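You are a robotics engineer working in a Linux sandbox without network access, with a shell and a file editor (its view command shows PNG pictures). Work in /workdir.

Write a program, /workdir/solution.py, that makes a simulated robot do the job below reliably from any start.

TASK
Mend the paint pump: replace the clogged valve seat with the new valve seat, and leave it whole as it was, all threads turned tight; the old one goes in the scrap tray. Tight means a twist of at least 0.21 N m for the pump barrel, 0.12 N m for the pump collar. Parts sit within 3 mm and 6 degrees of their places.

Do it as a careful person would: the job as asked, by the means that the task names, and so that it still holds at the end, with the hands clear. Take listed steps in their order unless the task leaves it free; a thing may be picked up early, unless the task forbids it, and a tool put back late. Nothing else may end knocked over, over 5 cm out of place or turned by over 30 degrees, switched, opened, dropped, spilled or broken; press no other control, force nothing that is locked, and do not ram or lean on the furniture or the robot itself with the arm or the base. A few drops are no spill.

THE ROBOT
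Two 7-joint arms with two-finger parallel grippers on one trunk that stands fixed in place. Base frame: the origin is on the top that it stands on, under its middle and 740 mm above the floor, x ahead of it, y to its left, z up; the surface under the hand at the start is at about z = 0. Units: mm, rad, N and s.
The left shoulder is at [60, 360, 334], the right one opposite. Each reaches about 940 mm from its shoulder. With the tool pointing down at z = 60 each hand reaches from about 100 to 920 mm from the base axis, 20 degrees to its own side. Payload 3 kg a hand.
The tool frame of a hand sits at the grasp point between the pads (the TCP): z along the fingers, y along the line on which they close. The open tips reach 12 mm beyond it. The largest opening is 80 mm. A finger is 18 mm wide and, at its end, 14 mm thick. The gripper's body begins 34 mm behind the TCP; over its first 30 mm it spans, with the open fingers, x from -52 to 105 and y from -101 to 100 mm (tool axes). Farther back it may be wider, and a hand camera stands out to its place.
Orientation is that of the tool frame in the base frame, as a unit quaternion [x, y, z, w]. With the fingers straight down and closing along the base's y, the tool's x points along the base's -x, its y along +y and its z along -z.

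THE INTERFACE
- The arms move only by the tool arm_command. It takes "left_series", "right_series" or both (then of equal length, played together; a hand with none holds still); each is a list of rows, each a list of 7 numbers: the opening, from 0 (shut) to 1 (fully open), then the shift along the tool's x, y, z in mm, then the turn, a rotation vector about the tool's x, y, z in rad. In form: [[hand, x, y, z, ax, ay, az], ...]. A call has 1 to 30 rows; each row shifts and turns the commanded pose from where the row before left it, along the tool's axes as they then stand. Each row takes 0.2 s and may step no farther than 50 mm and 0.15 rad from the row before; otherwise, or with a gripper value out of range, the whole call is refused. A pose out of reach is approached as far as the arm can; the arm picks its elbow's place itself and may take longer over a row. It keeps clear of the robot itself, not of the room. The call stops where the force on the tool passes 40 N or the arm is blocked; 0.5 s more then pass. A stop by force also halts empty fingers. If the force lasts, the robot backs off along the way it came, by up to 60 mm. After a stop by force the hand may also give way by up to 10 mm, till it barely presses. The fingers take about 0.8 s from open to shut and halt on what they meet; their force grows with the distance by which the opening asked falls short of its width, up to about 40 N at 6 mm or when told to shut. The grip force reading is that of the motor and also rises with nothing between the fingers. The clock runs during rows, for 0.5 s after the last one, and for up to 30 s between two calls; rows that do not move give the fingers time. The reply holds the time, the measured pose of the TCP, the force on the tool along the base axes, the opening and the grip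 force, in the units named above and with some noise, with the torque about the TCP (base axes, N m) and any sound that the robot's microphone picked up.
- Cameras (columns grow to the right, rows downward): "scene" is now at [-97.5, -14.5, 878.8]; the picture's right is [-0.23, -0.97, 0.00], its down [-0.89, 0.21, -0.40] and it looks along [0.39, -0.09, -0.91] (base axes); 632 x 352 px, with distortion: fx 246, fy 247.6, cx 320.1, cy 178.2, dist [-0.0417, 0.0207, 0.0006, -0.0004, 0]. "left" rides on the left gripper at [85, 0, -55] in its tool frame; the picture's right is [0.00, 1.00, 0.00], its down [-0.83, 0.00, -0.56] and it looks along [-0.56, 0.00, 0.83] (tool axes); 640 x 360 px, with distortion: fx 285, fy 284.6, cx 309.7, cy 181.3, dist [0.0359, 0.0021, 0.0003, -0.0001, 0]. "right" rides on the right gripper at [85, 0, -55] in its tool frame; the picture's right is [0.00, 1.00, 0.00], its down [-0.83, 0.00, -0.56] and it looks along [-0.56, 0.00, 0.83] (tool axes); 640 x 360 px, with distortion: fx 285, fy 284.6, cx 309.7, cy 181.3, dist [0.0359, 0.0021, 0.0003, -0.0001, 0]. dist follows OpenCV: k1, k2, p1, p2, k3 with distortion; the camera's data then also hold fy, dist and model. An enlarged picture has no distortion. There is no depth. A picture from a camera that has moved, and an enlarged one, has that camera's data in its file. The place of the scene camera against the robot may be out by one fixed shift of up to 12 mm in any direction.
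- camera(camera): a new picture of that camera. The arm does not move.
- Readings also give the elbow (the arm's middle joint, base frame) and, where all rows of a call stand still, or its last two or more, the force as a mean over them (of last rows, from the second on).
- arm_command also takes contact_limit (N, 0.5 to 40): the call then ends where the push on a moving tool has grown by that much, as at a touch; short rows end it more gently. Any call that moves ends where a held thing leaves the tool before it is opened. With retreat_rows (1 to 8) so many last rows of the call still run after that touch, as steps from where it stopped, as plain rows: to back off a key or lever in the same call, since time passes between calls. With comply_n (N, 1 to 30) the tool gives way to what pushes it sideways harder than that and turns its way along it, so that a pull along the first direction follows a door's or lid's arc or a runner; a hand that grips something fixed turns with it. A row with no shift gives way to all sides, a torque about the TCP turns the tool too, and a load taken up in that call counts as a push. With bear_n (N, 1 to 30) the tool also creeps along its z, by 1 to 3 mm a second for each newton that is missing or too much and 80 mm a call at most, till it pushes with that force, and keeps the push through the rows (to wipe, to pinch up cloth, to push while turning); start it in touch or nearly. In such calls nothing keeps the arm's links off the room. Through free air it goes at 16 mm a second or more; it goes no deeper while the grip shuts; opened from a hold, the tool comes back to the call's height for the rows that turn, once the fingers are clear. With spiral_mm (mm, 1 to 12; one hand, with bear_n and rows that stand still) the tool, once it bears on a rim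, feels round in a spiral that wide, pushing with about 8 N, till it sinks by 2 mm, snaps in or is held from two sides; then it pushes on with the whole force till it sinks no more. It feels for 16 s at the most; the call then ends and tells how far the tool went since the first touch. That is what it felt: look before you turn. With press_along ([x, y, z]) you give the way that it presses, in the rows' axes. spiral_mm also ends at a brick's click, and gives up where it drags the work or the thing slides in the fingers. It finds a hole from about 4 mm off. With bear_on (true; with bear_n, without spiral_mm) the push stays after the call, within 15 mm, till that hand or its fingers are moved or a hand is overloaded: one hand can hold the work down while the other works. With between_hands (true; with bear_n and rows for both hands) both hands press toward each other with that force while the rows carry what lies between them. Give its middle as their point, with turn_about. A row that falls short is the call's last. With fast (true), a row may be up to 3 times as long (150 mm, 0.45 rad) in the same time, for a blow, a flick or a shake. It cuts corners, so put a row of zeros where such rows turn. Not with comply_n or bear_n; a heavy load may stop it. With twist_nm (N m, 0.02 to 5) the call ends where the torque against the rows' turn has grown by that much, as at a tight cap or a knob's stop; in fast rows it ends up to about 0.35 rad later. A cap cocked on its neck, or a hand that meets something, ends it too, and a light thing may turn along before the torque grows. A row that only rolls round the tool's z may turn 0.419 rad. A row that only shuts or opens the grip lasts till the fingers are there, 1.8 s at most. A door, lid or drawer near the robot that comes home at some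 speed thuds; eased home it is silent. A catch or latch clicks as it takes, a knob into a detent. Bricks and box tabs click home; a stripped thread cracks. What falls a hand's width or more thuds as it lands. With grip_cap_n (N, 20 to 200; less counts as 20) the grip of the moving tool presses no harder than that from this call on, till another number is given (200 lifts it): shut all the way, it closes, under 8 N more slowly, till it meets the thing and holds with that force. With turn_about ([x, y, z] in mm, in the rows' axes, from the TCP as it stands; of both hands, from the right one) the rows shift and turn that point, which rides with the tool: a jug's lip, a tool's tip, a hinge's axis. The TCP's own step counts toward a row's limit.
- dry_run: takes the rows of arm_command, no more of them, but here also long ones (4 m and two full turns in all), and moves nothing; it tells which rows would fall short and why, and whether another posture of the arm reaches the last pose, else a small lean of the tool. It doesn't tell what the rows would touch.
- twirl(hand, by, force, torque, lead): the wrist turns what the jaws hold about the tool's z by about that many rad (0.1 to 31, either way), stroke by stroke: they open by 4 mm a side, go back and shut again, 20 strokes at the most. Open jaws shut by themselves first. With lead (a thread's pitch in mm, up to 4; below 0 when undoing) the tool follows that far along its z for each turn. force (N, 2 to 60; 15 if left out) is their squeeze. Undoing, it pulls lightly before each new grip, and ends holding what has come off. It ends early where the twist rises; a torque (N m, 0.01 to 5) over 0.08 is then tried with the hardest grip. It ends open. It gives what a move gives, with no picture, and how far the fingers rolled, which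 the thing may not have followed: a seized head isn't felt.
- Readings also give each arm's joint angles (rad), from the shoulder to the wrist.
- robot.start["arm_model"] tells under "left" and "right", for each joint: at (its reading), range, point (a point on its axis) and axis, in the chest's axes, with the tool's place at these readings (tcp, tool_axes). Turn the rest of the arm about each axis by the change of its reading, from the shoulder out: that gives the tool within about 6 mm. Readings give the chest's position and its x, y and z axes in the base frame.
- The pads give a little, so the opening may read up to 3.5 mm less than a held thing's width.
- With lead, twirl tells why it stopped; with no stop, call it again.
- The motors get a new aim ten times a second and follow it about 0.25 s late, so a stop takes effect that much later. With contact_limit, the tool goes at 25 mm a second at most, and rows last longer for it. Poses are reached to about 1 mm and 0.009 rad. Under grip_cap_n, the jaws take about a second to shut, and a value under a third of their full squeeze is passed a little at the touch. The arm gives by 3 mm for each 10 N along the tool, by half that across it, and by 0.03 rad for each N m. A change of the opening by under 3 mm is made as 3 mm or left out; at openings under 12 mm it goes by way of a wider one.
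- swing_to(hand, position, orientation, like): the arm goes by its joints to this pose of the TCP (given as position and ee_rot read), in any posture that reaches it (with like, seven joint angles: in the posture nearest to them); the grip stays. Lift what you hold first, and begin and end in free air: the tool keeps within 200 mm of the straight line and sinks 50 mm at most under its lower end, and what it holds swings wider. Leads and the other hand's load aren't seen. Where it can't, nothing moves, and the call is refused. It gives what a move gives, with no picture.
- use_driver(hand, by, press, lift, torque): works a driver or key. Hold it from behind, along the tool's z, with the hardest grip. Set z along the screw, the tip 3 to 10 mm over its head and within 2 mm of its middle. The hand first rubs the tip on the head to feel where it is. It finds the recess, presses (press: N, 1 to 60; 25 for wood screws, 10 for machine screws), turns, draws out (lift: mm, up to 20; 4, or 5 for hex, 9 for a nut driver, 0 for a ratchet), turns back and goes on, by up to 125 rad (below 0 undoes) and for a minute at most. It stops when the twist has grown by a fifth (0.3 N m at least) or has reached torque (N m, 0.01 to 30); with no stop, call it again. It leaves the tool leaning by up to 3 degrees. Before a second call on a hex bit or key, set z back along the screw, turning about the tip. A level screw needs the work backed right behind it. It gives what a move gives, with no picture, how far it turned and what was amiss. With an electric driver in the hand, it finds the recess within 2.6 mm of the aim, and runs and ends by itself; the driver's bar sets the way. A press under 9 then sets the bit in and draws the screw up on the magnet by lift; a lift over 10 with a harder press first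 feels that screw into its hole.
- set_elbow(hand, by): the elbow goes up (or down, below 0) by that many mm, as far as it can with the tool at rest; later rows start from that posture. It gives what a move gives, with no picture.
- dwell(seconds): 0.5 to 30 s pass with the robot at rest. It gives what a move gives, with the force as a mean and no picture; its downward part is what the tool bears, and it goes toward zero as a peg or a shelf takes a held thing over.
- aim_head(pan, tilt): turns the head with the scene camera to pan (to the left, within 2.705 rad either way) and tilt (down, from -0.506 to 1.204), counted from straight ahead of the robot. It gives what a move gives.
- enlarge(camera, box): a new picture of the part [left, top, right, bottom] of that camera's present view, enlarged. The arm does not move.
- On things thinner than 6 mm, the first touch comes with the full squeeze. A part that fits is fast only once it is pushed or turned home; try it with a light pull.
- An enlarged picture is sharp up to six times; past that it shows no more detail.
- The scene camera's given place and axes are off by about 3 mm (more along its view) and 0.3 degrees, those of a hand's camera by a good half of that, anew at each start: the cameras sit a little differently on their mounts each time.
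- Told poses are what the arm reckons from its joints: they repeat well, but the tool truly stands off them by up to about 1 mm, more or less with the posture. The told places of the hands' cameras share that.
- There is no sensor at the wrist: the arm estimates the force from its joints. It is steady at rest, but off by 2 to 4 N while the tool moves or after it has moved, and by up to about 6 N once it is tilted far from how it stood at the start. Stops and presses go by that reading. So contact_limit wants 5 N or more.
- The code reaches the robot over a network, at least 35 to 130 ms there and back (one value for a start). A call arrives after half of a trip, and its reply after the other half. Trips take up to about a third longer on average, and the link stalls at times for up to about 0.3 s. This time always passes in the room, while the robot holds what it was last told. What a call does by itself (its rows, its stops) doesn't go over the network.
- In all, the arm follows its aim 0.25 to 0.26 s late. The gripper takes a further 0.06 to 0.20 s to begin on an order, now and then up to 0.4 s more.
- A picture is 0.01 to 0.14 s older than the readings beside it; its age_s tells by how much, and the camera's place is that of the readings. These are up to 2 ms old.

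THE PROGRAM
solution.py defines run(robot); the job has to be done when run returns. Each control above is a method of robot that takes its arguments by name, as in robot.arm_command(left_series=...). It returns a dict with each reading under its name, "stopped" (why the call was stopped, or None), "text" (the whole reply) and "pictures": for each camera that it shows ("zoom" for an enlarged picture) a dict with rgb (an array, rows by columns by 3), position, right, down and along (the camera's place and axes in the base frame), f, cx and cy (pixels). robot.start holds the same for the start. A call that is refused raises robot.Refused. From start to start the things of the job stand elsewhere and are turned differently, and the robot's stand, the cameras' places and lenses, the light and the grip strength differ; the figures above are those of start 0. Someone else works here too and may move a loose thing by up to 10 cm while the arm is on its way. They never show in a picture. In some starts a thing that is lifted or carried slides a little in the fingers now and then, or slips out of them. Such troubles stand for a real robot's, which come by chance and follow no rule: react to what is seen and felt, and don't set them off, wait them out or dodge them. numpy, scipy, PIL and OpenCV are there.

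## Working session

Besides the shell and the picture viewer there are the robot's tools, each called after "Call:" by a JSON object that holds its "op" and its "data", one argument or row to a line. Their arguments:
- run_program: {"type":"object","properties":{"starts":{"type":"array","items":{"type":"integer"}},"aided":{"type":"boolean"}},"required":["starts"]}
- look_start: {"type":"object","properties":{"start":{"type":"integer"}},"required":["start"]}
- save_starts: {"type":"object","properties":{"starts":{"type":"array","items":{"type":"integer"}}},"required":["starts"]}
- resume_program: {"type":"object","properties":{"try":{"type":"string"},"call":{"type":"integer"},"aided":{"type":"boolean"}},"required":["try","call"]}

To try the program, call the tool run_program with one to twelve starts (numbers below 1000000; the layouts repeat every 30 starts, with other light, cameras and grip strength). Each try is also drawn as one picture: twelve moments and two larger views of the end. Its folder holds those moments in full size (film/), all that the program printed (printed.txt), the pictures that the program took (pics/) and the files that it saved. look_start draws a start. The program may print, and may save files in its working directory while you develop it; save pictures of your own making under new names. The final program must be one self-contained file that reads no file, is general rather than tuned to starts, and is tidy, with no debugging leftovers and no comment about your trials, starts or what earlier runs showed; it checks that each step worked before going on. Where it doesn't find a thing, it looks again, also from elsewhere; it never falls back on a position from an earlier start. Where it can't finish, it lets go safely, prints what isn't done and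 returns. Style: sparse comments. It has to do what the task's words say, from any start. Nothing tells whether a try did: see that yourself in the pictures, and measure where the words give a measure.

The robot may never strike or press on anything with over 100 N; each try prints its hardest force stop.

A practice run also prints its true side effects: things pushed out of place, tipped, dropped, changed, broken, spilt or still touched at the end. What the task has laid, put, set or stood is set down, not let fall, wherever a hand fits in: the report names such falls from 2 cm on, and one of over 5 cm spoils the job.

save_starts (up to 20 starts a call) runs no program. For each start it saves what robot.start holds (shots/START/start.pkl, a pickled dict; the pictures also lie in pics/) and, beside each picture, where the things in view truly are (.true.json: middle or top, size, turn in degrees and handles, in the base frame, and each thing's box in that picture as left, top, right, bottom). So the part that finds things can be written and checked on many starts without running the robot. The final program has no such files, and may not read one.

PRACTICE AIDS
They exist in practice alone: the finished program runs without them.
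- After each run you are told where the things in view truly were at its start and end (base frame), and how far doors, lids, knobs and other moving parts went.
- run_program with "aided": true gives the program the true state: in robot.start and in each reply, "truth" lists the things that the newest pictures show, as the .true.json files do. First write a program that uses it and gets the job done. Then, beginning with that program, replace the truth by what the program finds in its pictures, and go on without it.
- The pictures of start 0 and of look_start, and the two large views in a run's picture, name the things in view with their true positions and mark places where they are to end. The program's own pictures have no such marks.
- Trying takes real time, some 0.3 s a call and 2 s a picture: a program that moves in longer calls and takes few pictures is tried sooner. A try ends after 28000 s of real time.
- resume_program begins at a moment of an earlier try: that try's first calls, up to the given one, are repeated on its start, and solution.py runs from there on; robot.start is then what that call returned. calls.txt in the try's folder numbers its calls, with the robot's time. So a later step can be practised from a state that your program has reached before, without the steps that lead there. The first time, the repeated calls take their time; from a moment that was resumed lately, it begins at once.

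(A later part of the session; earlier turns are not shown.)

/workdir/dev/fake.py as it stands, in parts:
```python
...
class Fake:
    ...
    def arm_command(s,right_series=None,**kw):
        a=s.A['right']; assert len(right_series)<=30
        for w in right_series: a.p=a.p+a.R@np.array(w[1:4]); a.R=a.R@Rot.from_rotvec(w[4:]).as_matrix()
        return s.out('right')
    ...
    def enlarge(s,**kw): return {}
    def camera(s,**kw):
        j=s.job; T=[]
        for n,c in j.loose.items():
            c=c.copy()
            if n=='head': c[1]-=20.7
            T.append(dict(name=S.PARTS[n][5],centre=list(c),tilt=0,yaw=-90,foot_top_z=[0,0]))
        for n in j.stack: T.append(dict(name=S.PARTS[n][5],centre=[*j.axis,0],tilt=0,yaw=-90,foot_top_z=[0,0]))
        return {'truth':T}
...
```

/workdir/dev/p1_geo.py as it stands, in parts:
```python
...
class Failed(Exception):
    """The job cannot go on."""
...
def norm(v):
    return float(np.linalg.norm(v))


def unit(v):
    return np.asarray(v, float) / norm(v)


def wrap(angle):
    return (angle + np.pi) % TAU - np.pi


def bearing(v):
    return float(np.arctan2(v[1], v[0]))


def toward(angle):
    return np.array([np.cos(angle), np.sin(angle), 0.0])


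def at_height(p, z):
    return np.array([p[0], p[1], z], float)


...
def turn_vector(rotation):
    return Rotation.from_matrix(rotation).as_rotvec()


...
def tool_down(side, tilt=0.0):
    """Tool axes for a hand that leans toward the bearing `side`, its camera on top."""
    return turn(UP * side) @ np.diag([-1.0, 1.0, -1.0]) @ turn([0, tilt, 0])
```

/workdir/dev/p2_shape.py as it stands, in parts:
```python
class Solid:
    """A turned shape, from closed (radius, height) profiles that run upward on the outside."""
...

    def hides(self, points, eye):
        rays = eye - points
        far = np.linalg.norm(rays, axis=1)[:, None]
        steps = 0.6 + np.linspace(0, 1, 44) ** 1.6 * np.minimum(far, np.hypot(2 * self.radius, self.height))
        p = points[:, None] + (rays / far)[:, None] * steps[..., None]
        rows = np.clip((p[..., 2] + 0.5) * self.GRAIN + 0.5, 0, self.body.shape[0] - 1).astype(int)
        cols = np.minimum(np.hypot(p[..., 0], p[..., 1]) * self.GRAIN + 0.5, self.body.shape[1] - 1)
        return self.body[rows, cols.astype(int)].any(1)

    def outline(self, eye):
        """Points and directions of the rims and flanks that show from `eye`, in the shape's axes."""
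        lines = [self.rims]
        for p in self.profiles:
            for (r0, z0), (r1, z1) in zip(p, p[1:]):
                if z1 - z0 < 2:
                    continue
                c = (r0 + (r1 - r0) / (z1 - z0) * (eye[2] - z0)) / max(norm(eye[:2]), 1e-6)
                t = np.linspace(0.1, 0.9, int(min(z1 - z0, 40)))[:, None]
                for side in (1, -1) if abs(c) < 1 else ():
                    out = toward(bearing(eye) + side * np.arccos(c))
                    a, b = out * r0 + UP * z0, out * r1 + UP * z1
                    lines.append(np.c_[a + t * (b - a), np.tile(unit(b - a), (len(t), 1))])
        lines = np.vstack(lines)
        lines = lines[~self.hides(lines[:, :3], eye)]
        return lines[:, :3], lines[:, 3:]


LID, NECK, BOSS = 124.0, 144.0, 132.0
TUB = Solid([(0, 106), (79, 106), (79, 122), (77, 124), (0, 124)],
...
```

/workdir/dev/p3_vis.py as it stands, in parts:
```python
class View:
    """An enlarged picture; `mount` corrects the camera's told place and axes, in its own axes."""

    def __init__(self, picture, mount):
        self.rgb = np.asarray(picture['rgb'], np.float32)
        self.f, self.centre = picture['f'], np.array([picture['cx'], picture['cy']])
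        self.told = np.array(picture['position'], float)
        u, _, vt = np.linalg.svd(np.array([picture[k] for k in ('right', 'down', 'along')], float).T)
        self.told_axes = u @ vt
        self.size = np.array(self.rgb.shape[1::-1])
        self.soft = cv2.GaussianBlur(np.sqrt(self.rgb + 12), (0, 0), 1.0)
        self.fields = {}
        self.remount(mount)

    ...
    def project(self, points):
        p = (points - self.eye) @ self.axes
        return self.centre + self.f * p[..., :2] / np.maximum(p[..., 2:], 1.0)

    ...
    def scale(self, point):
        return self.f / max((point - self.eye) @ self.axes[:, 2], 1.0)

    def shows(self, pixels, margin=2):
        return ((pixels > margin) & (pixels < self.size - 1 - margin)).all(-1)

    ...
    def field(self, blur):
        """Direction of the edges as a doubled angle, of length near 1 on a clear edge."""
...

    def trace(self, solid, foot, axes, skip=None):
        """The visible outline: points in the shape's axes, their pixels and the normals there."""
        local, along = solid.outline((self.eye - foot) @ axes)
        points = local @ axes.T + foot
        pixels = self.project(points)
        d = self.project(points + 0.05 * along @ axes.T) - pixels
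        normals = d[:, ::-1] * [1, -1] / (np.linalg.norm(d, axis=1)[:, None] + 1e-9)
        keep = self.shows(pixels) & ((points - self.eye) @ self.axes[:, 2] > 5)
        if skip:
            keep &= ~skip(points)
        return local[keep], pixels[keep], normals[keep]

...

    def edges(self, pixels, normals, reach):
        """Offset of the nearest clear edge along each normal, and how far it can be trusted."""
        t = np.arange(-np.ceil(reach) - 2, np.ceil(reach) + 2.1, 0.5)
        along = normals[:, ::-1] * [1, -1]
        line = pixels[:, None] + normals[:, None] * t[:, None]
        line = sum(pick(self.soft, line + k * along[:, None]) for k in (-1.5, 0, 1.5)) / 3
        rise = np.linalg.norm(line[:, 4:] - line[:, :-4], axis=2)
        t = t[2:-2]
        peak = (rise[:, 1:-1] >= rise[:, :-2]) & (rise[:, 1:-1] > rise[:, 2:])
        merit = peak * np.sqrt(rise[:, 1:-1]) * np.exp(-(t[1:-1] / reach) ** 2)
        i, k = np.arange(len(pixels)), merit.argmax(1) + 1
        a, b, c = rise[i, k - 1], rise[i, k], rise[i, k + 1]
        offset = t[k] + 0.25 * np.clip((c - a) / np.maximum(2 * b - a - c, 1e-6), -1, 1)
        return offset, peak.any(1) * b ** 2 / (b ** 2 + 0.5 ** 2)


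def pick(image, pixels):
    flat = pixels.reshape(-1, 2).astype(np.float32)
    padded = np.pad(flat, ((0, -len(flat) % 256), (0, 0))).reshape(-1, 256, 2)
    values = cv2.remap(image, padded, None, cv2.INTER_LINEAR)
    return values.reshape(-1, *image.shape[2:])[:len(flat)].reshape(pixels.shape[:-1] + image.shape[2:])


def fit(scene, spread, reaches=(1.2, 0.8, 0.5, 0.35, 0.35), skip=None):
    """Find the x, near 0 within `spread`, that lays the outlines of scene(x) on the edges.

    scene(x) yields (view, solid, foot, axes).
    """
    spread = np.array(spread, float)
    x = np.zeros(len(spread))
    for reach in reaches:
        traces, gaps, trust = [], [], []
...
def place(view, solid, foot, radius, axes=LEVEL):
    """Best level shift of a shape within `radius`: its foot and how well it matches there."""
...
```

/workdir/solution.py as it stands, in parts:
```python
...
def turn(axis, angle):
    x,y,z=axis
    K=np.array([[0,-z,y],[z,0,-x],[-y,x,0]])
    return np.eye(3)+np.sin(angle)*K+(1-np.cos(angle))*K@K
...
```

View /tmp/m1.png

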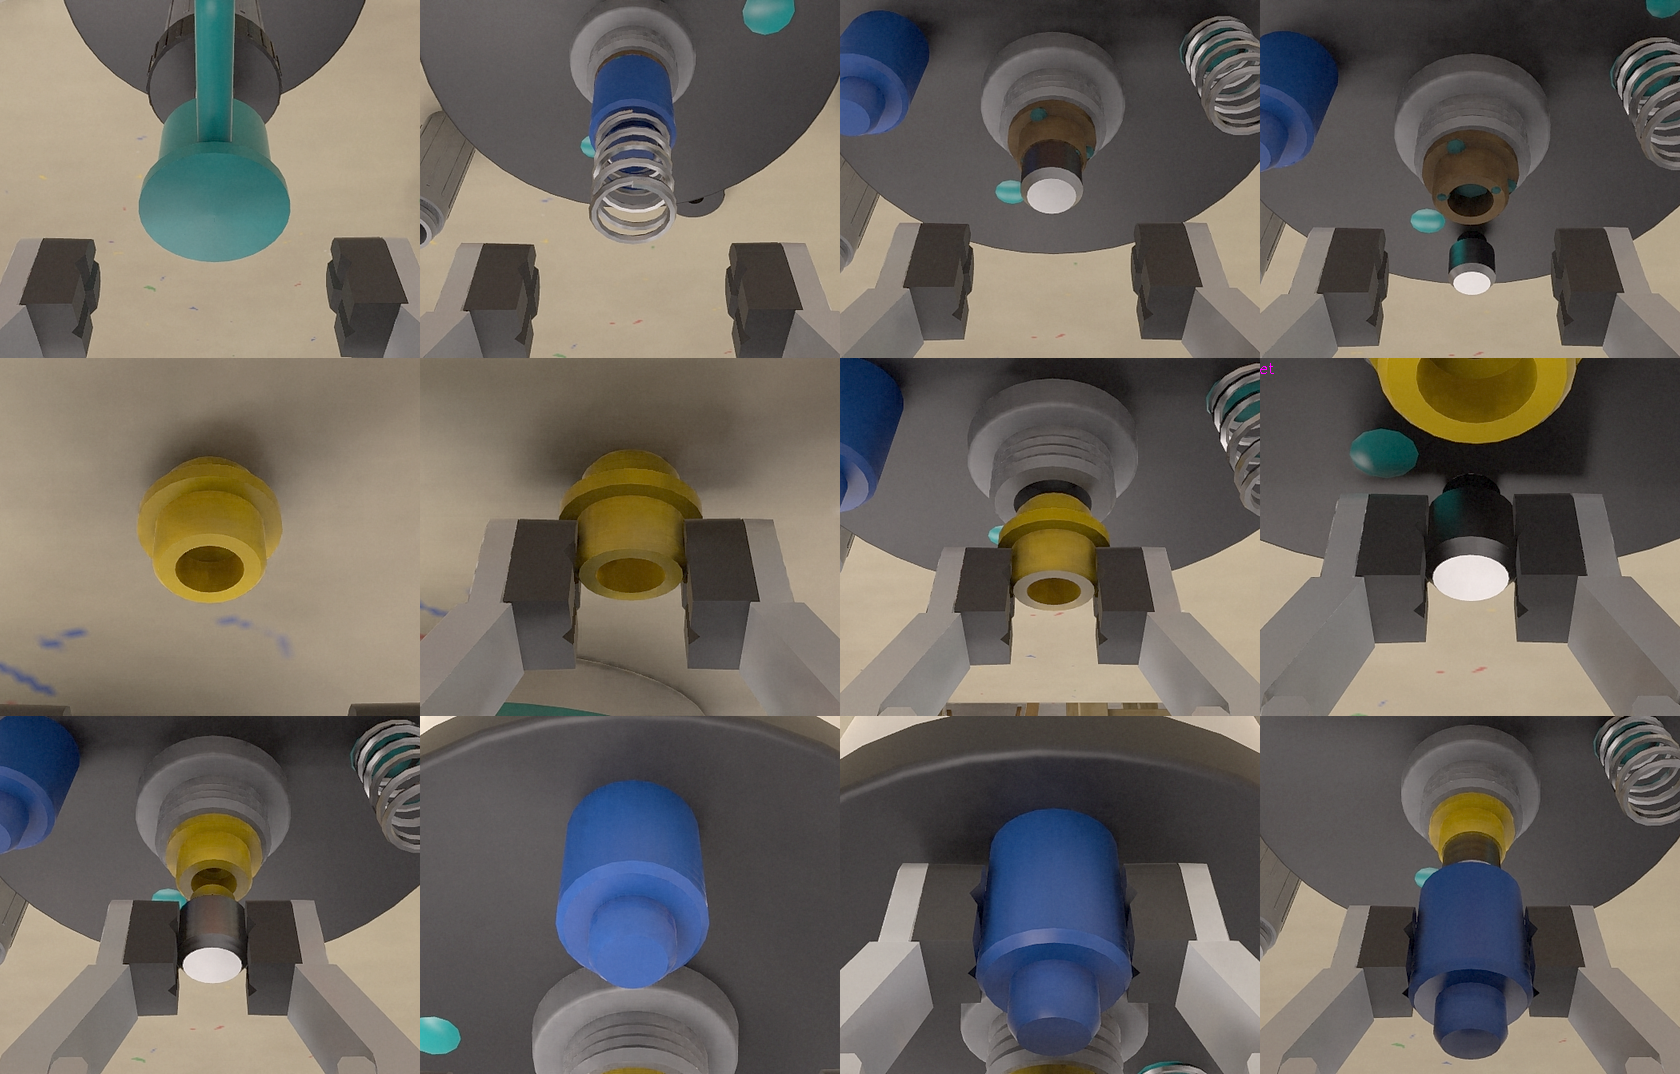

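```bash
cd /workdir && python3 - <<'E'
import pickle,numpy as np
np.set_printoptions(precision=2,suppress=True,linewidth=200)
s=pickle.load(open('shots/0/start.pkl','rb'))
print(list(s.keys()))
for side in ('left','right'):
    m=s['arm_model'][side]; print(side); print(np.c_[m['at'],m['range'],m['point'],m['axis']]); print(m['tcp'],m['tool_axes'])
print({k:(v if k!='rgb' else v.shape) for k,v in s['pictures']['scene'].items()})
for i in range(20):
    s=pickle.load(open(f'shots/{i}/start.pkl','rb')); print(i,s['head pan, tilt'],s['chest position'],s['left_position'],s['right_position'],np.array(s['pictures']['scene']['position']))
E
grep -v "^   q\|^      " runs/017_start0/log.txt | cut -c1-150 | tail -22; tail -12 runs/017_start0/log.txt | cut -c1-300
```

```text
['stopped', 'text', 'time_s', 'left_position', 'left_ee_rot', 'left_force', 'left_ft_torque', 'left_grip_width', 'left_gripper_force', 'left_joint angles', 'left_elbow', 'right_position', 'right_ee_rot', 'right_force', 'right_ft_torque', 'right_grip_width', 'right_gripper_force', 'right_joint angles', 'right_elbow', 'chest position', 'chest axes', 'head pan, tilt', 'pictures', 'arm_model']
left
[[  0.1   -2.86   2.86  60.   360.     0.     0.     0.    -1.  ]
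 [ -0.51  -1.73   1.73  60.   360.     0.     0.1    0.99   0.  ]
 [  0.    -2.86   2.86 -94.5  376.   275.2    0.49  -0.05  -0.87]
 [  2.36   0.1    3.04 -23.1  368.3  315.8    0.11   0.99   0.  ]
 [  0.    -2.86   2.86 366.6  326.9  289.2   -0.96   0.1    0.28]
 [  1.29  -0.58   3.12 366.6  326.9  289.2    0.11   0.99  -0.  ]
 [  0.11  -3.65   2.08 454.1  317.5  182.2   -0.     0.     1.  ]]
[454.1, 317.4, 82.2] [[-1.0, -0.0033, -0.0002], [-0.0033, 1.0, -0.0011], [0.0002, -0.0011, -1.0]]
right
[[   0.33   -2.86    2.86   60.   -360.      0.      0.      0.      1.  ]
 [  -0.05   -1.73    1.73   60.   -360.      0.     -0.32    0.95    0.  ]
 [   0.08   -2.86    2.86   43.9  -365.5   315.6    -0.05   -0.02    1.  ]
 [   1.9     0.1     3.04  119.4  -332.5   320.     -0.4     0.92   -0.  ]
 [   0.     -2.86    2.86  478.5  -175.9   293.1     0.88    0.38   -0.28]
 [   1.29   -0.58    3.12  478.5  -175.9   293.1    -0.4     0.92    0.  ]
 [   0.41   -3.65    2.08  559.1  -140.8   186.     -0.     -0.     -1.  ]]
[559.1, -140.8, 86.0] [[-1.0, 0.0009, 0.0008], [0.0009, 1.0, -0.0001], [-0.0008, -0.0001, -1.0]]
{'position': array([-97.5, -14.5, 878.8]), 'right': array([-0.23, -0.97,  0.  ]), 'down': array([-0.89,  0.21, -0.4 ]), 'along': array([ 0.39, -0.09, -0.91]), 'f': 246.0, 'cx': 320.1, 'cy': 178.2, 'fy': 247.6, 'dist': array([-0.04,  0.02,  0.  , -0.  ,  0.  ]), 'model': 'radial', 'age_s': 0.14, 'rgb': (352, 632, 3)}
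0 [-0.229, 1.154] [-0.0, -0.1, 334.0] [453.9, 317.3, 416.4] [559.1, -140.7, 420.2] [-97.5 -14.5 878.8]
1 [0.014, 1.119] [0.1, 0.1, 333.9] [499.4, 271.5, 473.1] [536.8, -205.7, 419.5] [-93.    1.  881.1]
2 [-0.122, 1.077] [0.1, -0.2, 333.9] [503.5, 404.1, 479.7] [478.6, -76.9, 410.6] [-90.2  -8.6 884.1]
3 [0.225, 1.143] [-0.2, 0.0, 334.1] [414.1, 368.9, 455.8] [517.0, -29.5, 410.3] [-96.5  14.6 879.6]
4 [-0.103, 1.018] [-0.0, 0.1, 333.9] [513.2, 418.8, 389.7] [484.9, -22.4, 407.2] [-85.5  -7.8 888.4]
5 [-0.166, 1.147] [-0.0, 0.2, 333.9] [536.2, 366.5, 457.0] [480.7, -66.1, 447.1] [-96.1 -10.6 879.3]
6 [-0.084, 1.044] [-0.1, 0.3, 334.1] [395.1, 421.8, 454.9] [485.0, -13.9, 453.3] [-87.3  -6.1 886.5]
7 [-0.024, 1.04] [0.0, 0.0, 334.1] [484.9, 378.5, 447.0] [477.0, -91.2, 473.7] [-86.9  -1.7 886.7]
8 [-0.234, 1.094] [0.1, -0.1, 333.9] [537.3, 379.3, 455.8] [590.4, -117.9, 465.1] [-92.9 -16.  882.8]
9 [-0.141, 1.077] [0.1, 0.1, 333.9] [571.3, 287.2, 386.5] [580.1, -168.4, 439.7] [-90.3 -10.  884.1]
10 [0.127, 1.197] [0.0, 0.1, 334.0] [549.9, 321.4, 406.7] [613.8, -149.4, 387.2] [-100.     7.7  876.1]
11 [-0.077, 1.187] [-0.1, 0.1, 334.1] [438.2, 312.9, 481.6] [646.4, -228.4, 492.4] [-98.8  -4.7 876.8]
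12 [-0.138, 1.154] [0.1, 0.0, 333.9] [402.7, 364.2, 437.0] [482.0, -52.9, 418.0] [-96.4  -8.8 878.9]
13 [0.272, 1.112] [0.1, -0.0, 334.3] [497.6, 430.9, 481.5] [601.3, -4.3, 409.0] [-94.9  18.2 881.6]
14 [-0.054, 1.117] [-0.1, 0.1, 333.9] [421.0, 439.3, 466.4] [485.2, -6.3, 410.4] [-92.9  -3.5 881.3]
15 [0.127, 1.087] [0.2, 0.0, 334.0] [495.0, 337.5, 466.4] [542.5, -173.0, 408.2] [-91.1   8.8 883.3]
16 [-0.176, 1.138] [-0.0, -0.1, 334.0] [506.8, 315.7, 475.4] [675.1, -166.5, 404.4] [-95.6 -11.4 879.9]
17 [-0.274, 1.129] [-0.0, 0.0, 333.9] [431.4, 307.7, 457.7] [475.5, -98.1, 462.6] [-96.4 -17.8 880.5]
18 [-0.115, 1.173] [-0.1, -0.1, 333.9] [473.1, 442.3, 491.0] [550.1, 11.6, 391.1] [-97.8  -7.1 877.7]
19 [-0.099, 1.061] [0.2, 0.1, 333.9] [480.5, 285.8, 454.4] [517.5, -96.3, 410.9] [-88.7  -7.1 885.2]
[grip] t=49.9 p=[347.5  99.5 201.6] yaw=-139.9 z=[39.9 33.2] w=37.5 f=[ 3.5 -3.9  0. ] tz=0.18 q3=0.33 
[orbit] t=53.7 p=[352.2 100.3 202.8] yaw=-10.7 z=[-51.    9.1] w=37.5 f=[ 4.8 -6.1 -2.5] tz=-0.19 q3=-0.01 
[orbit] t=59.2 p=[346.  101.8 202.1] yaw=-140.4 z=[39.7 33.6] w=56.4 f=[-1.6 -0.1 -0.5] tz=-0.15 q3=0.35 
[grip] t=61.3 p=[347.4 100.5 202.6] yaw=-140.4 z=[39.8 33.3] w=38.1 f=[ 2.6 -4.  -0.7] tz=-0.14 q3=0.35 
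[orbit] t=65.1 p=[352.  101.1 203.2] yaw=-11.2 z=[-51.2   9. ] w=38.1 f=[ 4.4 -6.7  0.4] tz=-0.08 q3=0.00 
[orbit] t=70.8 p=[346.  102.5 203.1] yaw=-140.1 z=[39.8 33.3] w=56.1 f=[ 0.1  0.7 -1.4] tz=-0.12 q3=0.36 
[grip] t=73.3 p=[347.4 100.8 203.5] yaw=-140.1 z=[39.8 33.3] w=37.5 f=[ 3.9 -2.9 -1.6] tz=-0.15 q3=0.36 
[orbit] t=77.1 p=[352.5 102.7 204.1] yaw=-11.2 z=[-51.1   8.9] w=37.5 f=[ 4.1 -2.8 -2.4] tz=-0.03 q3=-0.00 
[orbit] t=82.3 p=[345.4 103.3 203.7] yaw=-139.9 z=[39.8 33.4] w=55.5 f=[-1.2 -0.7  0.2] tz=-0.13 q3=0.35 
[grip] t=85.0 p=[346.7 101.8 204.1] yaw=-140.0 z=[39.8 33.3] w=37.5 f=[ 2.2 -4.9  0.2] tz=-0.12 q3=0.35 
[orbit] t=88.9 p=[352.9 105.7 205. ] yaw=-10.5 z=[-51.2   8.8] w=37.5 f=[ 6.7  2.4 -1.2] tz=0.23 q3=0.04 
[orbit] t=94.7 p=[345.4 104.5 204.2] yaw=-140.4 z=[39.8 33.3] w=56.4 f=[-1.2 -1.  -0.1] tz=0.14 q3=0.39 
[grip] t=96.5 p=[346.2 103.8 204.3] yaw=-140.6 z=[39.7 33.4] w=38.1 f=[ 0.3 -2.4 -0.4] tz=0.15 q3=0.39 
[orbit] t=100.4 p=[352.3 107.  205.7] yaw=-10.2 z=[-51.1   9. ] w=38.1 f=[ 5.6  4.9 -0.6] tz=-0.05 q3=0.07 
[pull] t=101.5 p=[351.4 106.6 206.1] yaw=-9.8 z=[-51.   9.] w=38.1 f=[ 4.6  2.7 -9. ] tz=0.04 q3=0.07 
[orbit] t=108.2 p=[344.8 105.3 205.3] yaw=-140.7 z=[39.8 33.3] w=56.1 f=[-1.3  0.  -0.3] tz=0.04 q3=0.43 
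[grip] t=110.7 p=[344.7 105.6 205.3] yaw=-140.0 z=[39.6 33.4] w=37.5 f=[-4.   0.7 -0.5] tz=-0.02 q3=0.43 
[orbit] t=114.5 p=[351.  106.9 207. ] yaw=-9.2 z=[-51.1   9. ] w=37.5 f=[ 4.2  2.7 -2. ] tz=0.01 q3=0.10 
[pull] t=115.8 p=[350.4 106.6 209.6] yaw=-10.1 z=[-51.2   9.1] w=37.5 f=[ 1.9  0.3 -2.5] tz=0.01 q3=0.10 
[lift] t=117.4 p=[350.5 107.  236.6] yaw=-10.1 z=[-51.1   9.1] w=37.5 f=[ 3.6  0.4 -1.4] tz=-0.12 q3=0.10 
[lift] t=119.5 p=[350.9 106.6 279.1] yaw=-10.2 z=[-51.1   9. ] w=37.5 f=[ 1.   1.1 -2.2] tz=-0.07 q3=0.11 
[parked] t=126.1 p=[380.7 336.9  64.9] yaw=-10.1 z=[-51.2   9.1] w=37.5 f=[ 2.5  0.7 -0.8] tz=0.17 q3=-0.09 ['stopped in row 7 (left hand): the force 
[orbit] t=114.5 p=[351.  106.9 207. ] yaw=-9.2 z=[-51.1   9. ] w=37.5 f=[ 4.2  2.7 -2. ] tz=0.01 q3=0.10 
   q [0.43 0.37 0.1  2.02 0.31 1.83 0.28] err [-1.68  7.67  6.65]
      [('valve seat', [371.0, -109.0, 10.0], 58.0, 0), ('pump plunger', [346.0, 108.0, 236.0], -86.0, 1), ('pump barrel', [346.0, 108.0, 188.0], 0.0, 2), ('pump collar', [345.0, 107.0, 233.0], 0.0, 2), ('pump head', [346.0, 86.0, 269.0], -88.0, 5), ('paint tub', [348.0, 108.0, 72.0], -82.0, 0), ('sc
[pull] t=115.8 p=[350.4 106.6 209.6] yaw=-10.1 z=[-51.2   9.1] w=37.5 f=[ 1.9  0.3 -2.5] tz=0.01 q3=0.10 
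      [('valve seat', [371.0, -109.0, 10.0], 58.0, 0), ('pump barrel', [346.0, 108.0, 191.0], 0.0, 1), ('pump collar', [345.0, 107.0, 235.0], 0.0, 1), ('pump head', [346.0, 86.0, 269.0], -88.0, 5), ('paint tub', [348.0, 108.0, 72.0], -82.0, 0), ('scrap tray', [188.0, -114.0, 14.0], -144.0, 0)]
[lift] t=117.4 p=[350.5 107.  236.6] yaw=-10.1 z=[-51.1   9.1] w=37.5 f=[ 3.6  0.4 -1.4] tz=-0.12 q3=0.10 
      [('valve seat', [371.0, -109.0, 10.0], 58.0, 0), ('pump barrel', [346.0, 108.0, 218.0], 0.0, 1), ('pump collar', [345.0, 108.0, 262.0], 0.0, 1), ('pump head', [346.0, 87.0, 284.0], -88.0, 3), ('paint tub', [348.0, 108.0, 72.0], -82.0, 0), ('scrap tray', [188.0, -114.0, 14.0], -144.0, 0)]
[lift] t=119.5 p=[350.9 106.6 279.1] yaw=-10.2 z=[-51.1   9. ] w=37.5 f=[ 1.   1.1 -2.2] tz=-0.07 q3=0.11 
      [('valve seat', [371.0, -109.0, 10.0], 58.0, 0), ('pump barrel', [346.0, 107.0, 260.0], 0.0, 1), ('pump collar', [345.0, 107.0, 305.0], 0.0, 1), ('pump head', [347.0, 87.0, 326.0], -88.0, 3), ('paint tub', [348.0, 108.0, 72.0], -82.0, 0), ('scrap tray', [188.0, -114.0, 14.0], -144.0, 0)]
[parked] t=126.1 p=[380.7 336.9  64.9] yaw=-10.1 z=[-51.2   9.1] w=37.5 f=[ 2.5  0.7 -0.8] tz=0.17 q3=-0.09 ['stopped in row 7 (left hand): the force on the tool changed by as much as was asked; the commanded pose now li']
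      [('valve seat', [371.0, -109.0, 10.0], 58.0, 0), ('pump barrel', [376.0, 338.0, 46.0], 0.0, 1), ('pump collar', [375.0, 338.0, 91.0], 0.0, 1), ('pump head', [376.0, 317.0, 112.0], -88.0, 3), ('paint tub', [348.0, 108.0, 72.0], -82.0, 0)]
      [('valve seat', [371.0, -109.0, 10.0], 58.0, 0), ('pump barrel', [377.0, 338.0, 46.0], 0.0, 0), ('pump collar', [377.0, 338.0, 90.0], 0.0, 0), ('pump head', [379.0, 318.0, 112.0], -87.0, 3), ('paint tub', [348.0, 108.0, 72.0], -82.0, 0)]
```

```bash
cd /workdir && python3 - <<'E'
import re
s=open('dev/p2_shape.py').read()
old=s[s.index("    def hides(self, points, eye):"):s.index("    def outline(")]
new='''    def hides(self, points, eye):
        rays = eye - points
        far = np.linalg.norm(rays, axis=1)[:, None]
        rays = rays / far
        span = np.hypot(self.radius, self.height / 2)
        middle = ((UP * self.height / 2 - points) * rays).sum(1)[:, None]
        first, last = np.clip(middle - span, 0.6, far), np.clip(middle + span, 0.6, far)
        p = points[:, None] + rays[:, None] * (first + np.linspace(0, 1, 44) ** 1.6 * (last - first))[..., None]
        rows = np.clip((p[..., 2] + 0.5) * self.GRAIN + 0.5, 0, self.body.shape[0] - 1).astype(int)
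        cols = np.minimum(np.hypot(p[..., 0], p[..., 1]) * self.GRAIN + 0.5, self.body.shape[1] - 1)
        return self.body[rows, cols.astype(int)].any(1)

'''
s=s.replace(old,new)
old=s[s.index("LID, NECK"):]
cls='''def beyond(sides):
    """Signed distance from a box, given the distances past each pair of its faces."""
    return np.linalg.norm(np.maximum(sides, 0), axis=-1) + np.minimum(sides.max(-1), 0)


class Body:
    """A turned shape at a place."""

    def __init__(self, solid, foot, axes=LEVEL):
        self.solid, self.foot, self.axes = solid, np.array(foot, float), axes

    def at(self, height):
        return self.foot + self.axes[:, 2] * height

    def moved(self, shift, tilt=(0, 0, 0), pivot=0.0):
        axes = turn(tilt) @ self.axes
        return Body(self.solid, self.at(pivot) + shift - axes[:, 2] * pivot, axes)

    def hides(self, points, eye):
        return self.solid.hides((points - self.foot) @ self.axes, (eye - self.foot) @ self.axes)

    def gap(self, points):
        p = (points - self.foot) @ self.axes
        r, z = np.hypot(p[:, 0], p[:, 1]), p[:, 2]
        return np.min([beyond(np.c_[r - q[:, 0].max(), np.maximum(z - q[:, 1].max(), q[:, 1].min() - z)])
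                       for q in self.solid.profiles], 0)


class Slab:
    """A box, from its extents along its own axes."""

    def __init__(self, extents, origin=np.zeros(3), axes=LEVEL):
        self.extents, self.origin, self.axes = np.array(extents, float), origin, axes
        self.middle, self.half = origin + axes @ self.extents.mean(1), np.ptp(self.extents, axis=1) / 2

    def gap(self, points):
        return beyond(np.abs((points - self.middle) @ self.axes) - self.half)

    def hides(self, points, eye):
        start, rays = (points - self.middle) @ self.axes, (eye - points) @ self.axes + 1e-9
        a, b = (-self.half - start) / rays, (self.half - start) / rays
        return np.maximum(np.minimum(a, b).max(1), 0) < np.minimum(np.maximum(a, b).min(1), 1)

    def skin(self, step):
        lines = [np.linspace(-1, 1, int(np.ceil(2 * h / step)) + 1) for h in self.half]
        grid = np.stack(np.meshgrid(*lines), -1).reshape(-1, 3)
        return self.middle + grid[np.abs(grid).max(1) == 1] * self.half @ self.axes.T


class Balls:
    def __init__(self, centres, radii):
        self.centres, self.radii = centres, radii

    def gap(self, points):
        return (np.linalg.norm(points[:, None] - self.centres, axis=2) - self.radii).min(1)


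def drum(radius, low, high):
    return [(0, low), (radius, low), (radius, high), (0, high)]


'''
s=s.replace(old,cls+old)
open('dev/p2_shape.py','w').write(s)
E
cat > dev/p4_arm.py <<'E'
HAND = np.vstack([Slab([(-24, 24), (-101, 101), (-100, -34)]).skin(16),
                  Slab([(-52, -28), (-16, 16), (-87, -46)]).skin(14),
                  Slab([(-11, 11), (-22, 22), (-15, 15)], np.array([93, 0, -69]), turn([0, -0.6, 0])).skin(14),
                  Slab([(28, 82), (-12, 12), (-97, -75)]).skin(20)])


def fingers(width, origin=np.zeros(3), axes=LEVEL):
    return [Slab([x, sorted(side * (width / 2 + np.array(y))), z], origin, axes) for side in (1, -1)
            for x, y, z in (((-9, 9), (0, 14), (-12, 12)), ((-10, 10), (4, 28), (-34, -12)))]


def pose_at(p, side, tilt=0.0):
    return np.array([*p[:3], side, tilt], float)


def shifted(pose, shift):
    return pose_at(pose[:3] + shift, *pose[3:])


class Arm:
    """One arm. A pose is the tool's place, the side its hand leans to, and its tilt."""

    def __init__(self, robot, name):
        self.robot, self.name = robot, name
        model, chest = robot.start['arm_model'][name], np.array(robot.start['chest position'])
        self.zero, self.limits = np.array(model['at']), np.array(model['range'])
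        self.pivots, self.lines = np.array(model['point']) + chest, [unit(a) for a in model['axis']]
        self.tcp, self.tool = np.array(model['tcp']) + chest, np.array(model['tool_axes']).T
        self.base = at_height(self.pivots[0], 0)
        outward = np.sign(self.base[1])
        self.rest = pose_at(self.base + [240, 270 * outward, 450], outward * np.pi / 4)
        self.mount, self.opening, self.load, self.held_width = np.zeros(6), 1.0, np.zeros((0, 3)), 0.0
        self.read(robot.start)

    def read(self, reply):
        def get(key):
            return np.array(reply[f'{self.name}_{key}'], float)
        self.p, self.axes = get('position'), Rotation.from_quat(get('ee_rot')).as_matrix()
        self.joints, self.width = get('joint angles'), float(get('grip_width'))
        self.force, self.torque = get('force'), get('ft_torque')
        side = bearing(self.axes[:, 1]) - np.pi / 2
        self.pose = pose_at(self.p, side, np.arctan2(-self.axes[:, 2] @ toward(side), -self.axes[2, 2]))
        return reply

    def chain(self, joints):
        axes, shift, pivots, lines = LEVEL, np.zeros(3), [], []
        for pivot, line, angle in zip(self.pivots, self.lines, joints - self.zero):
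            pivots.append(axes @ pivot + shift)
            lines.append(axes @ line)
            axes = axes @ turn(line * angle)
            shift = pivots[-1] - axes @ pivot
        return axes @ self.tcp + shift, axes @ self.tool, np.array(pivots), np.array(lines)

    def solve(self, pose, seed=None, margin=0.1):
        """Joint angles for a pose, with the elbow up, or None."""
        middle, half = self.limits.mean(1), np.ptp(self.limits, axis=1) / 2
        if seed is None:
            sense, out = np.sign(self.lines[0][2]), bearing(pose[:3] - self.base)
            seed = [sense * out, 0.2, 0, 2.3, 0, 0.7, wrap(sense * (out - pose[3]) - middle[6]) + middle[6]]
        q, goal = np.array(seed, float), tool_down(*pose[3:])
        for _ in range(25):
            p, axes, pivots, lines = self.chain(q)
            miss = np.r_[(pose[:3] - p) / 300, turn_vector(goal @ axes.T)]
            if norm(miss) < 2e-3:
                return q if (np.abs(q - middle) < half - margin).all() and q[3] > 0.9 else None
            slope = np.vstack([np.cross(lines, p - pivots).T / 300, lines.T])
            ease = -0.1 * ((q - middle) / half) ** 5 - 0.3 * q * (np.arange(7) == 2)
            step = ease + slope.T @ np.linalg.solve(slope @ slope.T + 1e-4 * np.eye(6), miss - slope @ ease)
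            q += step * min(1, 0.5 / np.abs(step).max())
        return None

    def links(self, joints, with_hand=False):
        p, axes, pivots, lines = self.chain(joints)
        balls = [(0, 0, -130, 52), (-50, 0, -140, 45), (0, 0, -170, 52), (0, 0, -212, 52)]
        if with_hand:
            balls += [(0, -60, -50, 70), (0, 60, -50, 70), (70, 0, -65, 55), (0, 0, -10, 45)]
        wrist, balls = pivots[5], np.array(balls, float)
        others = [wrist, wrist + 55 * lines[5], wrist - 55 * lines[5]]
        others += [wrist + (pivots[3] - wrist) * k for k in (0.2, 0.4, 0.6, 0.8)]
        return Balls(np.vstack([balls[:, :3] @ axes.T + p, others]), np.r_[balls[:, 3], 60, 52, 52, [68] * 4])

    def hull(self, width):
        return np.vstack([HAND, *(f.skin(12) for f in fingers(width))])

    def gap(self, pose, joints, hull, obstacles):
        links = self.links(joints)
        points = np.vstack([hull @ tool_down(*pose[3:]).T + pose[:3], links.centres])
        radii = np.r_[np.zeros(len(hull)), links.radii]
        return min((o.gap(points) - radii).min() for o in obstacles)

    def room(self, poses, hull, obstacles, margin=0.15):
        """Least clearance over poses that follow one another; very low if one is out of reach."""
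        least, joints = np.inf, None
        for pose in poses:
            joints = self.solve(pose, joints, margin)
            if joints is None:
                return -1000.0
            least = min(least, self.gap(pose, joints, hull, obstacles))
            if least < 0:
                break
        return least

    def sweep(self, a, b):
        """Poses from a to b, swinging round the arm's base."""
        ends = np.array([[norm((p[:3] - self.base)[:2]), bearing(p[:3] - self.base), *p[2:]] for p in (a, b)])
        change = np.abs(ends[1] - ends[0])
        length = norm(change[:3] * [1, ends[:, 0].max(), 1])
        count = int(np.ceil(max(length / 35, norm(change[3:]) / 0.13, 1e-9)))
        return [pose_at(self.base + r * toward(angle) + UP * z, side, tilt)
                for r, angle, z, side, tilt in np.linspace(*ends, count + 1)[1:]]

    def detours(self, start, goal):
        yield []
        for z in range(int(max(start[2], goal[2])) + 20, 470, 45):
            yield [shifted(p, UP * (z - p[2])) for p in (start, goal)]
        chance = np.random.default_rng(0)
        for _ in range(60):
            ups = [shifted(p, UP * chance.uniform(0, max(340 - p[2], 0))) for p in (start, goal)]
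            out = np.mean([bearing(p[:3] - self.base) for p in ups]) + chance.normal(0, 0.4)
            hub = self.base + toward(out) * chance.uniform(330, 600) + UP * chance.uniform(300, 480)
            yield [ups[0], pose_at(hub, (start[3] + goal[3]) / 2), ups[1]]

    def route(self, goal, obstacles):
        end = self.solve(goal)
        if end is None:
            return None
        hull, start = np.vstack([self.hull(self.width), self.load]), self.pose
        ends = [(p, min(self.gap(p, q, hull, obstacles), 7) - 2) for p, q in ((start, self.joints), (goal, end))]
        sense = np.sign(self.lines[0][2])
        side = start[3] + sense * (end[0] - self.joints[0] - end[6] + self.joints[6])
        goal = pose_at(goal, side + wrap(goal[3] - side), goal[4])
        for stops in self.detours(start, goal):
            stops = [start, *stops, goal]
            path, joints = [p for a, b in zip(stops, stops[1:]) for p in self.sweep(a, b)], self.joints
            for pose in path:
                joints = self.solve(pose, joints, margin=0.03)
                need = min(15, *(gap + 0.1 * norm((pose - p)[:2]) for p, gap in ends))
                if joints is None or self.gap(pose, joints, hull, obstacles) < need:
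                    break
            else:
                return path
        return None

    def command(self, rows, **options):
        series = [[self.opening, *map(float, row)] for row in rows]
        reply = self.read(self.robot.arm_command(**{self.name + '_series': series}, **options))
        LOG.step(self, reply, len(rows), options)  # debug
        if self.width < self.held_width - 5:
            self.load, self.held_width = self.load[:0], 0.0
            raise Dropped
        return reply

    def move(self, *poses, step=40.0, **options):
        """Go through the poses in straight lines; True if the arm was stopped on the way."""
        ahead = [(pose[:3], tool_down(*pose[3:])) for pose in poses]
        for _ in range(len(ahead) + 20):
            p, axes, rows = self.p, self.axes, []
            while ahead and len(rows) < 30:
                shift, spin = ahead[0][0] - p, turn_vector(axes.T @ ahead[0][1])
                count = np.ceil(max(norm(shift) / step, norm(spin) / 0.145, 1e-9) - 1e-6)
                if count <= 1:
                    count, ahead = 1, ahead[1:]
                rows.append(np.r_[shift @ axes, spin] / count)
                p, axes = p + shift / count, axes @ turn(spin / count)
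            if self.command(rows, **options)['stopped']:
                return True
            if not ahead:
                break
        return False

    def go(self, *poses, step=40.0):
        if self.move(*poses, step=step) or norm(self.p - poses[-1][:3]) > 12:
            raise Failed(f'the {self.name} arm was held up')

    def settle(self, pose, within=0.35):
        for _ in range(4):
            miss, spin = pose[:3] - self.p, turn_vector(self.axes.T @ tool_down(*pose[3:]))
            if norm(miss * [1, 1, 0.6]) < within and norm(spin) < 0.01:
                break
            if norm(miss) > 3 or norm(spin) > 0.05:
                self.go(pose)
            else:
                self.command([np.r_[0.8 * miss @ self.axes, 0.6 * spin]])

    def travel(self, goal, obstacles):
        path = self.route(goal, obstacles)
        if path is None:
            raise Failed(f'the {self.name} arm finds no clear way')
        self.go(*path)
        self.settle(goal, 1.5)

    def open(self, width):
        self.opening, self.load, self.held_width = min(1.0, width / 80), self.load[:0], 0.0
        self.command([np.zeros(6)])

    def shut(self):
        self.opening = 0.0
        self.command([np.zeros(6)])
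        return self.width

    def look(self, point, radius):
        """An enlarged picture round a point."""
        lens = self.robot.start['pictures'][self.name]
        view = View(lens, np.zeros(6))
        start = Rotation.from_quat(self.robot.start[self.name + '_ee_rot']).as_matrix()
        point = self.robot.start[self.name + '_position'] + start @ self.axes.T @ (point - self.p)
        view = enlarged(self.robot, self.name, view, point, radius, self.mount)
        view.blockers = fingers(self.width - 2, self.p, self.axes)
        return view


def enlarged(robot, camera, view, point, radius, mount):
    half = view.size * np.clip(radius * view.scale(point) / view.size[1], 1 / 12, 0.5)
    middle = np.clip(view.project(point), half, view.size - half)
    reply = robot.enlarge(camera=camera, box=[int(round(v)) for v in (*(middle - half), *(middle + half))])
    LOG.shot(camera, reply)  # debug
    return View(reply['pictures']['zoom'], mount)


E
cat > dev/p0_log.py <<'E'
import pickle, time
np.set_printoptions(precision=2, suppress=True, linewidth=200)
class Log:
    def __init__(s): s.shots=[]; s.tag=''; s.T={}; s.t=0; s.job=None
    def __call__(s,*a):
        with open('log.txt','a') as f: print(f'{s.t:6.1f}',*a,file=f)
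    def note(s,r):
        s.t=r.get('time_s',s.t)
        for o in r.get('truth') or []: s.T[o['name']]=o
    def step(s,a,r,n,opt):
        s.note(r)
        extra=[l[:140] for l in r['text'].split('\n') if not l.startswith(('left_','right_','chest','head pan','time_s','left joints','right joints'))]
        s(f"    . {a.name[0]} n={n} p={a.p.round(1)} s={np.degrees(a.pose[3:]).round(1)} w={a.width} f={a.force} tz={a.torque[2]} q3={a.joints[2]:.2f}",opt or '',extra or '')
    def shot(s,cam,r):
        s.note(r); p=dict(r['pictures']['zoom']); p['png']=cv2.imencode('.jpg',p.pop('rgb'),[1,97])[1]
        d=dict(tag=s.tag,cam=cam,pic=p,truth=r.get('truth'),t=s.t,read={k:v for k,v in r.items() if k.startswith(cam)})
        s.shots.append(1)
        with open('shots.pkl','ab') as f: pickle.dump(d,f)
        s(f'    shot {len(s.shots)-1} {cam} {s.tag}')
    def truth(s,*names):
        return [(n,s.T[n]['centre'],s.T[n].get('yaw'),s.T[n].get('tilt')) for n in names if n in s.T and 'centre' in s.T[n]]
LOG=Log()


E
cat > dev/build.py <<'E'
# usage: build.py [final] [extra files...] -> solution.py
import sys,os,re
a=sys.argv[1:]; final=a[:1]==['final']; a=a[final:]
names=['p1_geo']+([] if final else ['p0_log'])+['p2_shape','p3_vis','p4_arm','p5_find','p6_job']
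s=''.join(open(f'/workdir/dev/{n}.py').read() for n in names+a if os.path.exists(f'/workdir/dev/{n}.py'))
if final: s='\n'.join(l for l in s.split('\n') if not l.rstrip().endswith('# debug')).rstrip()+'\n'; assert 'LOG' not in s
compile(s,'s','exec'); open('/workdir/solution.py','w').write(s); print(len(s.split('\n')),'lines')
E
```

```text
(no output)
```

```bash
cd /workdir && python3 - <<'E'
s=open('dev/p4_arm.py').read()
old=s[s.index("        lens = self.robot.start['pictures'][self.name]"):s.index("        view.blockers = fingers")]
s=s.replace(old,"        view = enlarged(self.robot, self.name, self.lens, (point - self.p) @ self.axes, radius, self.mount)\n")
s=s.replace("""        self.read(robot.start)
""","""        lens = dict(self.read(robot.camera(camera=name))['pictures'][name])
        lens['position'] = np.array(lens['position']) - self.p
        self.lens = View({**lens, **{k: np.array(lens[k]) @ self.axes for k in ('position', 'right', 'down', 'along')}})
""")
open('dev/p4_arm.py','w').write(s)

s=open('dev/p3_vis.py').read()
s=s.replace("def __init__(self, picture, mount):","def __init__(self, picture, mount=np.zeros(6)):")
s=s.replace("self.fields = {}\n","self.fields, self.blockers = {}, []\n")
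old=s[s.index("    def trace("):s.index("    def edges(")]
s=s.replace(old,'''    def sees(self, points):
        seen = self.shows(self.project(points)) & ((points - self.eye) @ self.axes[:, 2] > 5)
        for blocker in self.blockers:
            seen &= ~blocker.hides(points, self.eye)
        return seen

    def trace(self, body):
        """The visible outline: points in the body's axes, their pixels and the normals there."""
        local, along = body.solid.outline((self.eye - body.foot) @ body.axes)
        points = local @ body.axes.T + body.foot
        pixels = self.project(points)
        d = self.project(points + 0.05 * along @ body.axes.T) - pixels
        normals = d[:, ::-1] * [1, -1] / (np.linalg.norm(d, axis=1)[:, None] + 1e-9)
        keep = self.sees(points)
        return local[keep], pixels[keep], normals[keep]

    def match(self, body, shifts=np.zeros((1, 3)), slack=0.0):
        """How well the outline lies on edges (at most 1), for each shift of the body."""
        local, _, normals = self.trace(body)
        if len(local) < 20:
            return np.zeros(len(shifts))
        every = 1 + len(local) * len(shifts) // 250000
        points = (local @ body.axes.T + body.foot)[::every]
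        blur = slack * self.scale(points.mean(0))
        return self.agreement(self.project(points + shifts[:, None]), normals[::every], blur).mean(1)

    def agreement(self, pixels, normals, blur):
        x, y = np.moveaxis(normals, -1, 0)
        return (pick(self.field(max(1.0, blur)), pixels) * np.stack([x * x - y * y, 2 * x * y], -1)).sum(-1)

''')
old=s[s.index("def fit("):]
s=s.replace(old,'''def fit(scene, spread, reaches=(1.2, 0.8, 0.5, 0.35, 0.35)):
    """Find the x, near 0 within `spread`, that lays the outlines on the edges.

    scene(x) yields pairs of a view and a body.
    """
    spread = np.array(spread, float)
    x = np.zeros(len(spread))
    for reach in reaches:
        traces, gaps, trust = [], [], []
        for view, body in scene(x):
            local, pixels, normals = view.trace(body)
            traces.append((local, pixels, normals))
            if len(local):
                span = np.clip(reach * view.scale(body.at(local[:, 2].mean())), 1.5, 14)
                offset, weight = view.edges(pixels, normals, span)
                gaps.append(offset)
                trust.append(np.c_[weight, np.full(len(local), 0.35 * span)])
        if not gaps:
            break
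        gaps, (weight, width) = np.concatenate(gaps), np.vstack(trust).T
        slope = np.array([np.concatenate([
            ((view.project(local @ body.axes.T + body.foot) - pixels) * normals).sum(1)
            for (view, body), (local, pixels, normals) in zip(scene(x + d), traces)])
            for d in np.diag(spread) * 0.01]).T * 100
        step = np.zeros(len(x))
        for k in range(6):
            w = 0.3 * weight / width ** 2 / (1 + ((gaps - slope @ step) / (width * (1 + (k < 2)))) ** 2) ** 2
            step = np.linalg.solve(slope.T * w @ slope + np.eye(len(x)), slope.T * w @ gaps - x / spread)
        x = x + step * spread
    return x


def disc(radius, step):
    r = np.arange(-int(radius / step), int(radius / step) + 1) * step
    grid = np.stack(np.meshgrid(r, r, [0.0]), -1).reshape(-1, 3)
    return grid[np.linalg.norm(grid, axis=1) <= radius]


def place(view, body, radius):
    """The body at its best level shift within `radius`, and how well it matches there."""
    while radius > 0.8:
        step = max(0.35, radius / 14)
        shifts = disc(radius, step)
        body = body.moved(shifts[view.match(body, shifts, slack=0.6 * step).argmax()])
        radius = 2 * step
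    body = body.moved([*fit(lambda x: [(view, body.moved([*x, 0]))], [1, 1], (0.7, 0.45, 0.35)), 0])
    return body, view.match(body)[0]


''')
open('dev/p3_vis.py','w').write(s)
E
cat > dev/x1.py <<'E'
def run(robot):
    LOG.note(robot.start); T=LOG.T
    arms=[Arm(robot,n) for n in ('left','right')]
    fixed=[Body(Solid(drum(70,0,50),drum(42,0,900)),[0,0,0]),Slab([(-2000,2000),(-2000,2000),(-50,0)])]+[Body(Solid(drum(100,0,420)),a.base) for a in arms]
    def obs(a): return fixed+[o.links(o.joints,True) for o in arms if o is not a]
    for a in arms:
        t=time.time(); a.travel(a.rest,obs(a)); LOG('travel cpu',time.time()-t,a.joints,a.solve(a.rest))
    robot.aim_head(pan=0.,tilt=1.1)
    r=robot.camera(camera='scene'); LOG.note(r); lens=View(r['pictures']['scene'])
    LOG.tag='wide'; enlarged(robot,'scene',lens,np.array([330,0,0.]),480,np.zeros(6))
    ax=at_height(T['pump collar']['centre'],0); L=T['leaflet']
    LOG.tag='tub'; enlarged(robot,'scene',lens,ax+UP*130,100,np.zeros(6))
    LOG.tag='leaflet'; enlarged(robot,'scene',lens,np.array(L['centre']),190,np.zeros(6))
    LOG.tag='tray'; enlarged(robot,'scene',lens,np.array(T['pump scrap']['top']),100,np.zeros(6))
    if 'valve seat' in T: LOG.tag='seat'; enlarged(robot,'scene',lens,np.array(T['valve seat']['centre']),50,np.zeros(6))
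    fixed+=[Body(Solid(drum(80,0,124),drum(60,0,284)),ax),Slab([(-210,210),(-105,100),(0,265)],at_height(L['centre'],0),turn(UP*np.radians(L['yaw'])))]
    for a in arms:
        out=bearing(ax-a.base); sense=np.sign(a.lines[0][2]); mid=out-sense*a.limits[6].mean()
        for k,(d,back,z,tilt) in enumerate([(-2.35,0,320,0),(-.78,-40,370,0),(.78,0,320,0),(2.35,-40,370,0),(.78,40,320,0),(0,0,320,0.5)]):
            pose=pose_at(ax+toward(mid+d)*back+UP*z,mid+d,tilt)
            t=time.time()
            try: a.travel(pose,obs(a))
            except Failed as e: LOG('FAILED',k,e); continue
            LOG('travel',time.time()-t,a.joints,a.solve(pose))
            LOG.tag=f'cal {k}'; a.look(ax+UP*200,85)
        a.travel(a.rest,obs(a))
E
python3 dev/build.py x1; cat dev/fake.py | head -60
```

```text
612 lines
"""Kinematic stand-in to catch crashes."""
import pickle,json,sys,numpy as np,time,importlib.util
from scipy.spatial.transform import Rotation as Rot
spec=importlib.util.spec_from_file_location('sol','/workdir/solution.py'); S=importlib.util.module_from_spec(spec); spec.loader.exec_module(S)
class Fake:
    class Refused(Exception): pass
    def __init__(s,n):
        s.start=pickle.load(open(f'/workdir/shots/{n}/start.pkl','rb')); s.start['truth']=json.load(open(f'/workdir/shots/{n}/pics/000_scene.true.json'))['things']
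        s.r=dict(s.start); s.r['text']=''; s.A={k:S.Arm(s,k) for k in ('left','right')}; s.n=0
    def out(s,side):
        a=s.A[side]; q=a.ik(a.p,a.R); s.n+=1
        s.r.update({side+'_position':a.p.tolist(),side+'_ee_rot':Rot.from_matrix(a.R).as_quat().tolist(),side+'_grip_width':45}); 
        if q is not None: s.r[side+'_joint angles']=q.tolist()
        else: print('no ik',a.p)
        return dict(s.r)
    def arm_command(s,right_series=None,**kw):
        a=s.A['right']; assert len(right_series)<=30
        for w in right_series: a.p=a.p+a.R@np.array(w[1:4]); a.R=a.R@Rot.from_rotvec(w[4:]).as_matrix()
        return s.out('right')
    def swing_to(s,hand,position,orientation,like):
        a=s.A[hand]; a.p=np.array(position); a.R=Rot.from_quat(orientation).as_matrix(); return s.out(hand)
    def twirl(s,**kw): return s.out('right')
    def dwell(s,**kw): return s.out('right')
    def enlarge(s,**kw): return {}
    def camera(s,**kw):
        j=s.job; T=[]
        for n,c in j.loose.items():
            c=c.copy()
            if n=='head': c[1]-=20.7
            T.append(dict(name=S.PARTS[n][5],centre=list(c),tilt=0,yaw=-90,foot_top_z=[0,0]))
        for n in j.stack: T.append(dict(name=S.PARTS[n][5],centre=[*j.axis,0],tilt=0,yaw=-90,foot_top_z=[0,0]))
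        return {'truth':T}
for n in map(int,sys.argv[1:]):
    f=Fake(n); j=S.Job(f); f.job=j; t=time.time(); S.log=lambda *a: print('  ',*a) if a[0] in ('spot','new','tray') else None
    try: j.run(); print(n,'ok',f.n,time.time()-t)
    except Exception as e: print(n,'ERR',repr(e))
```

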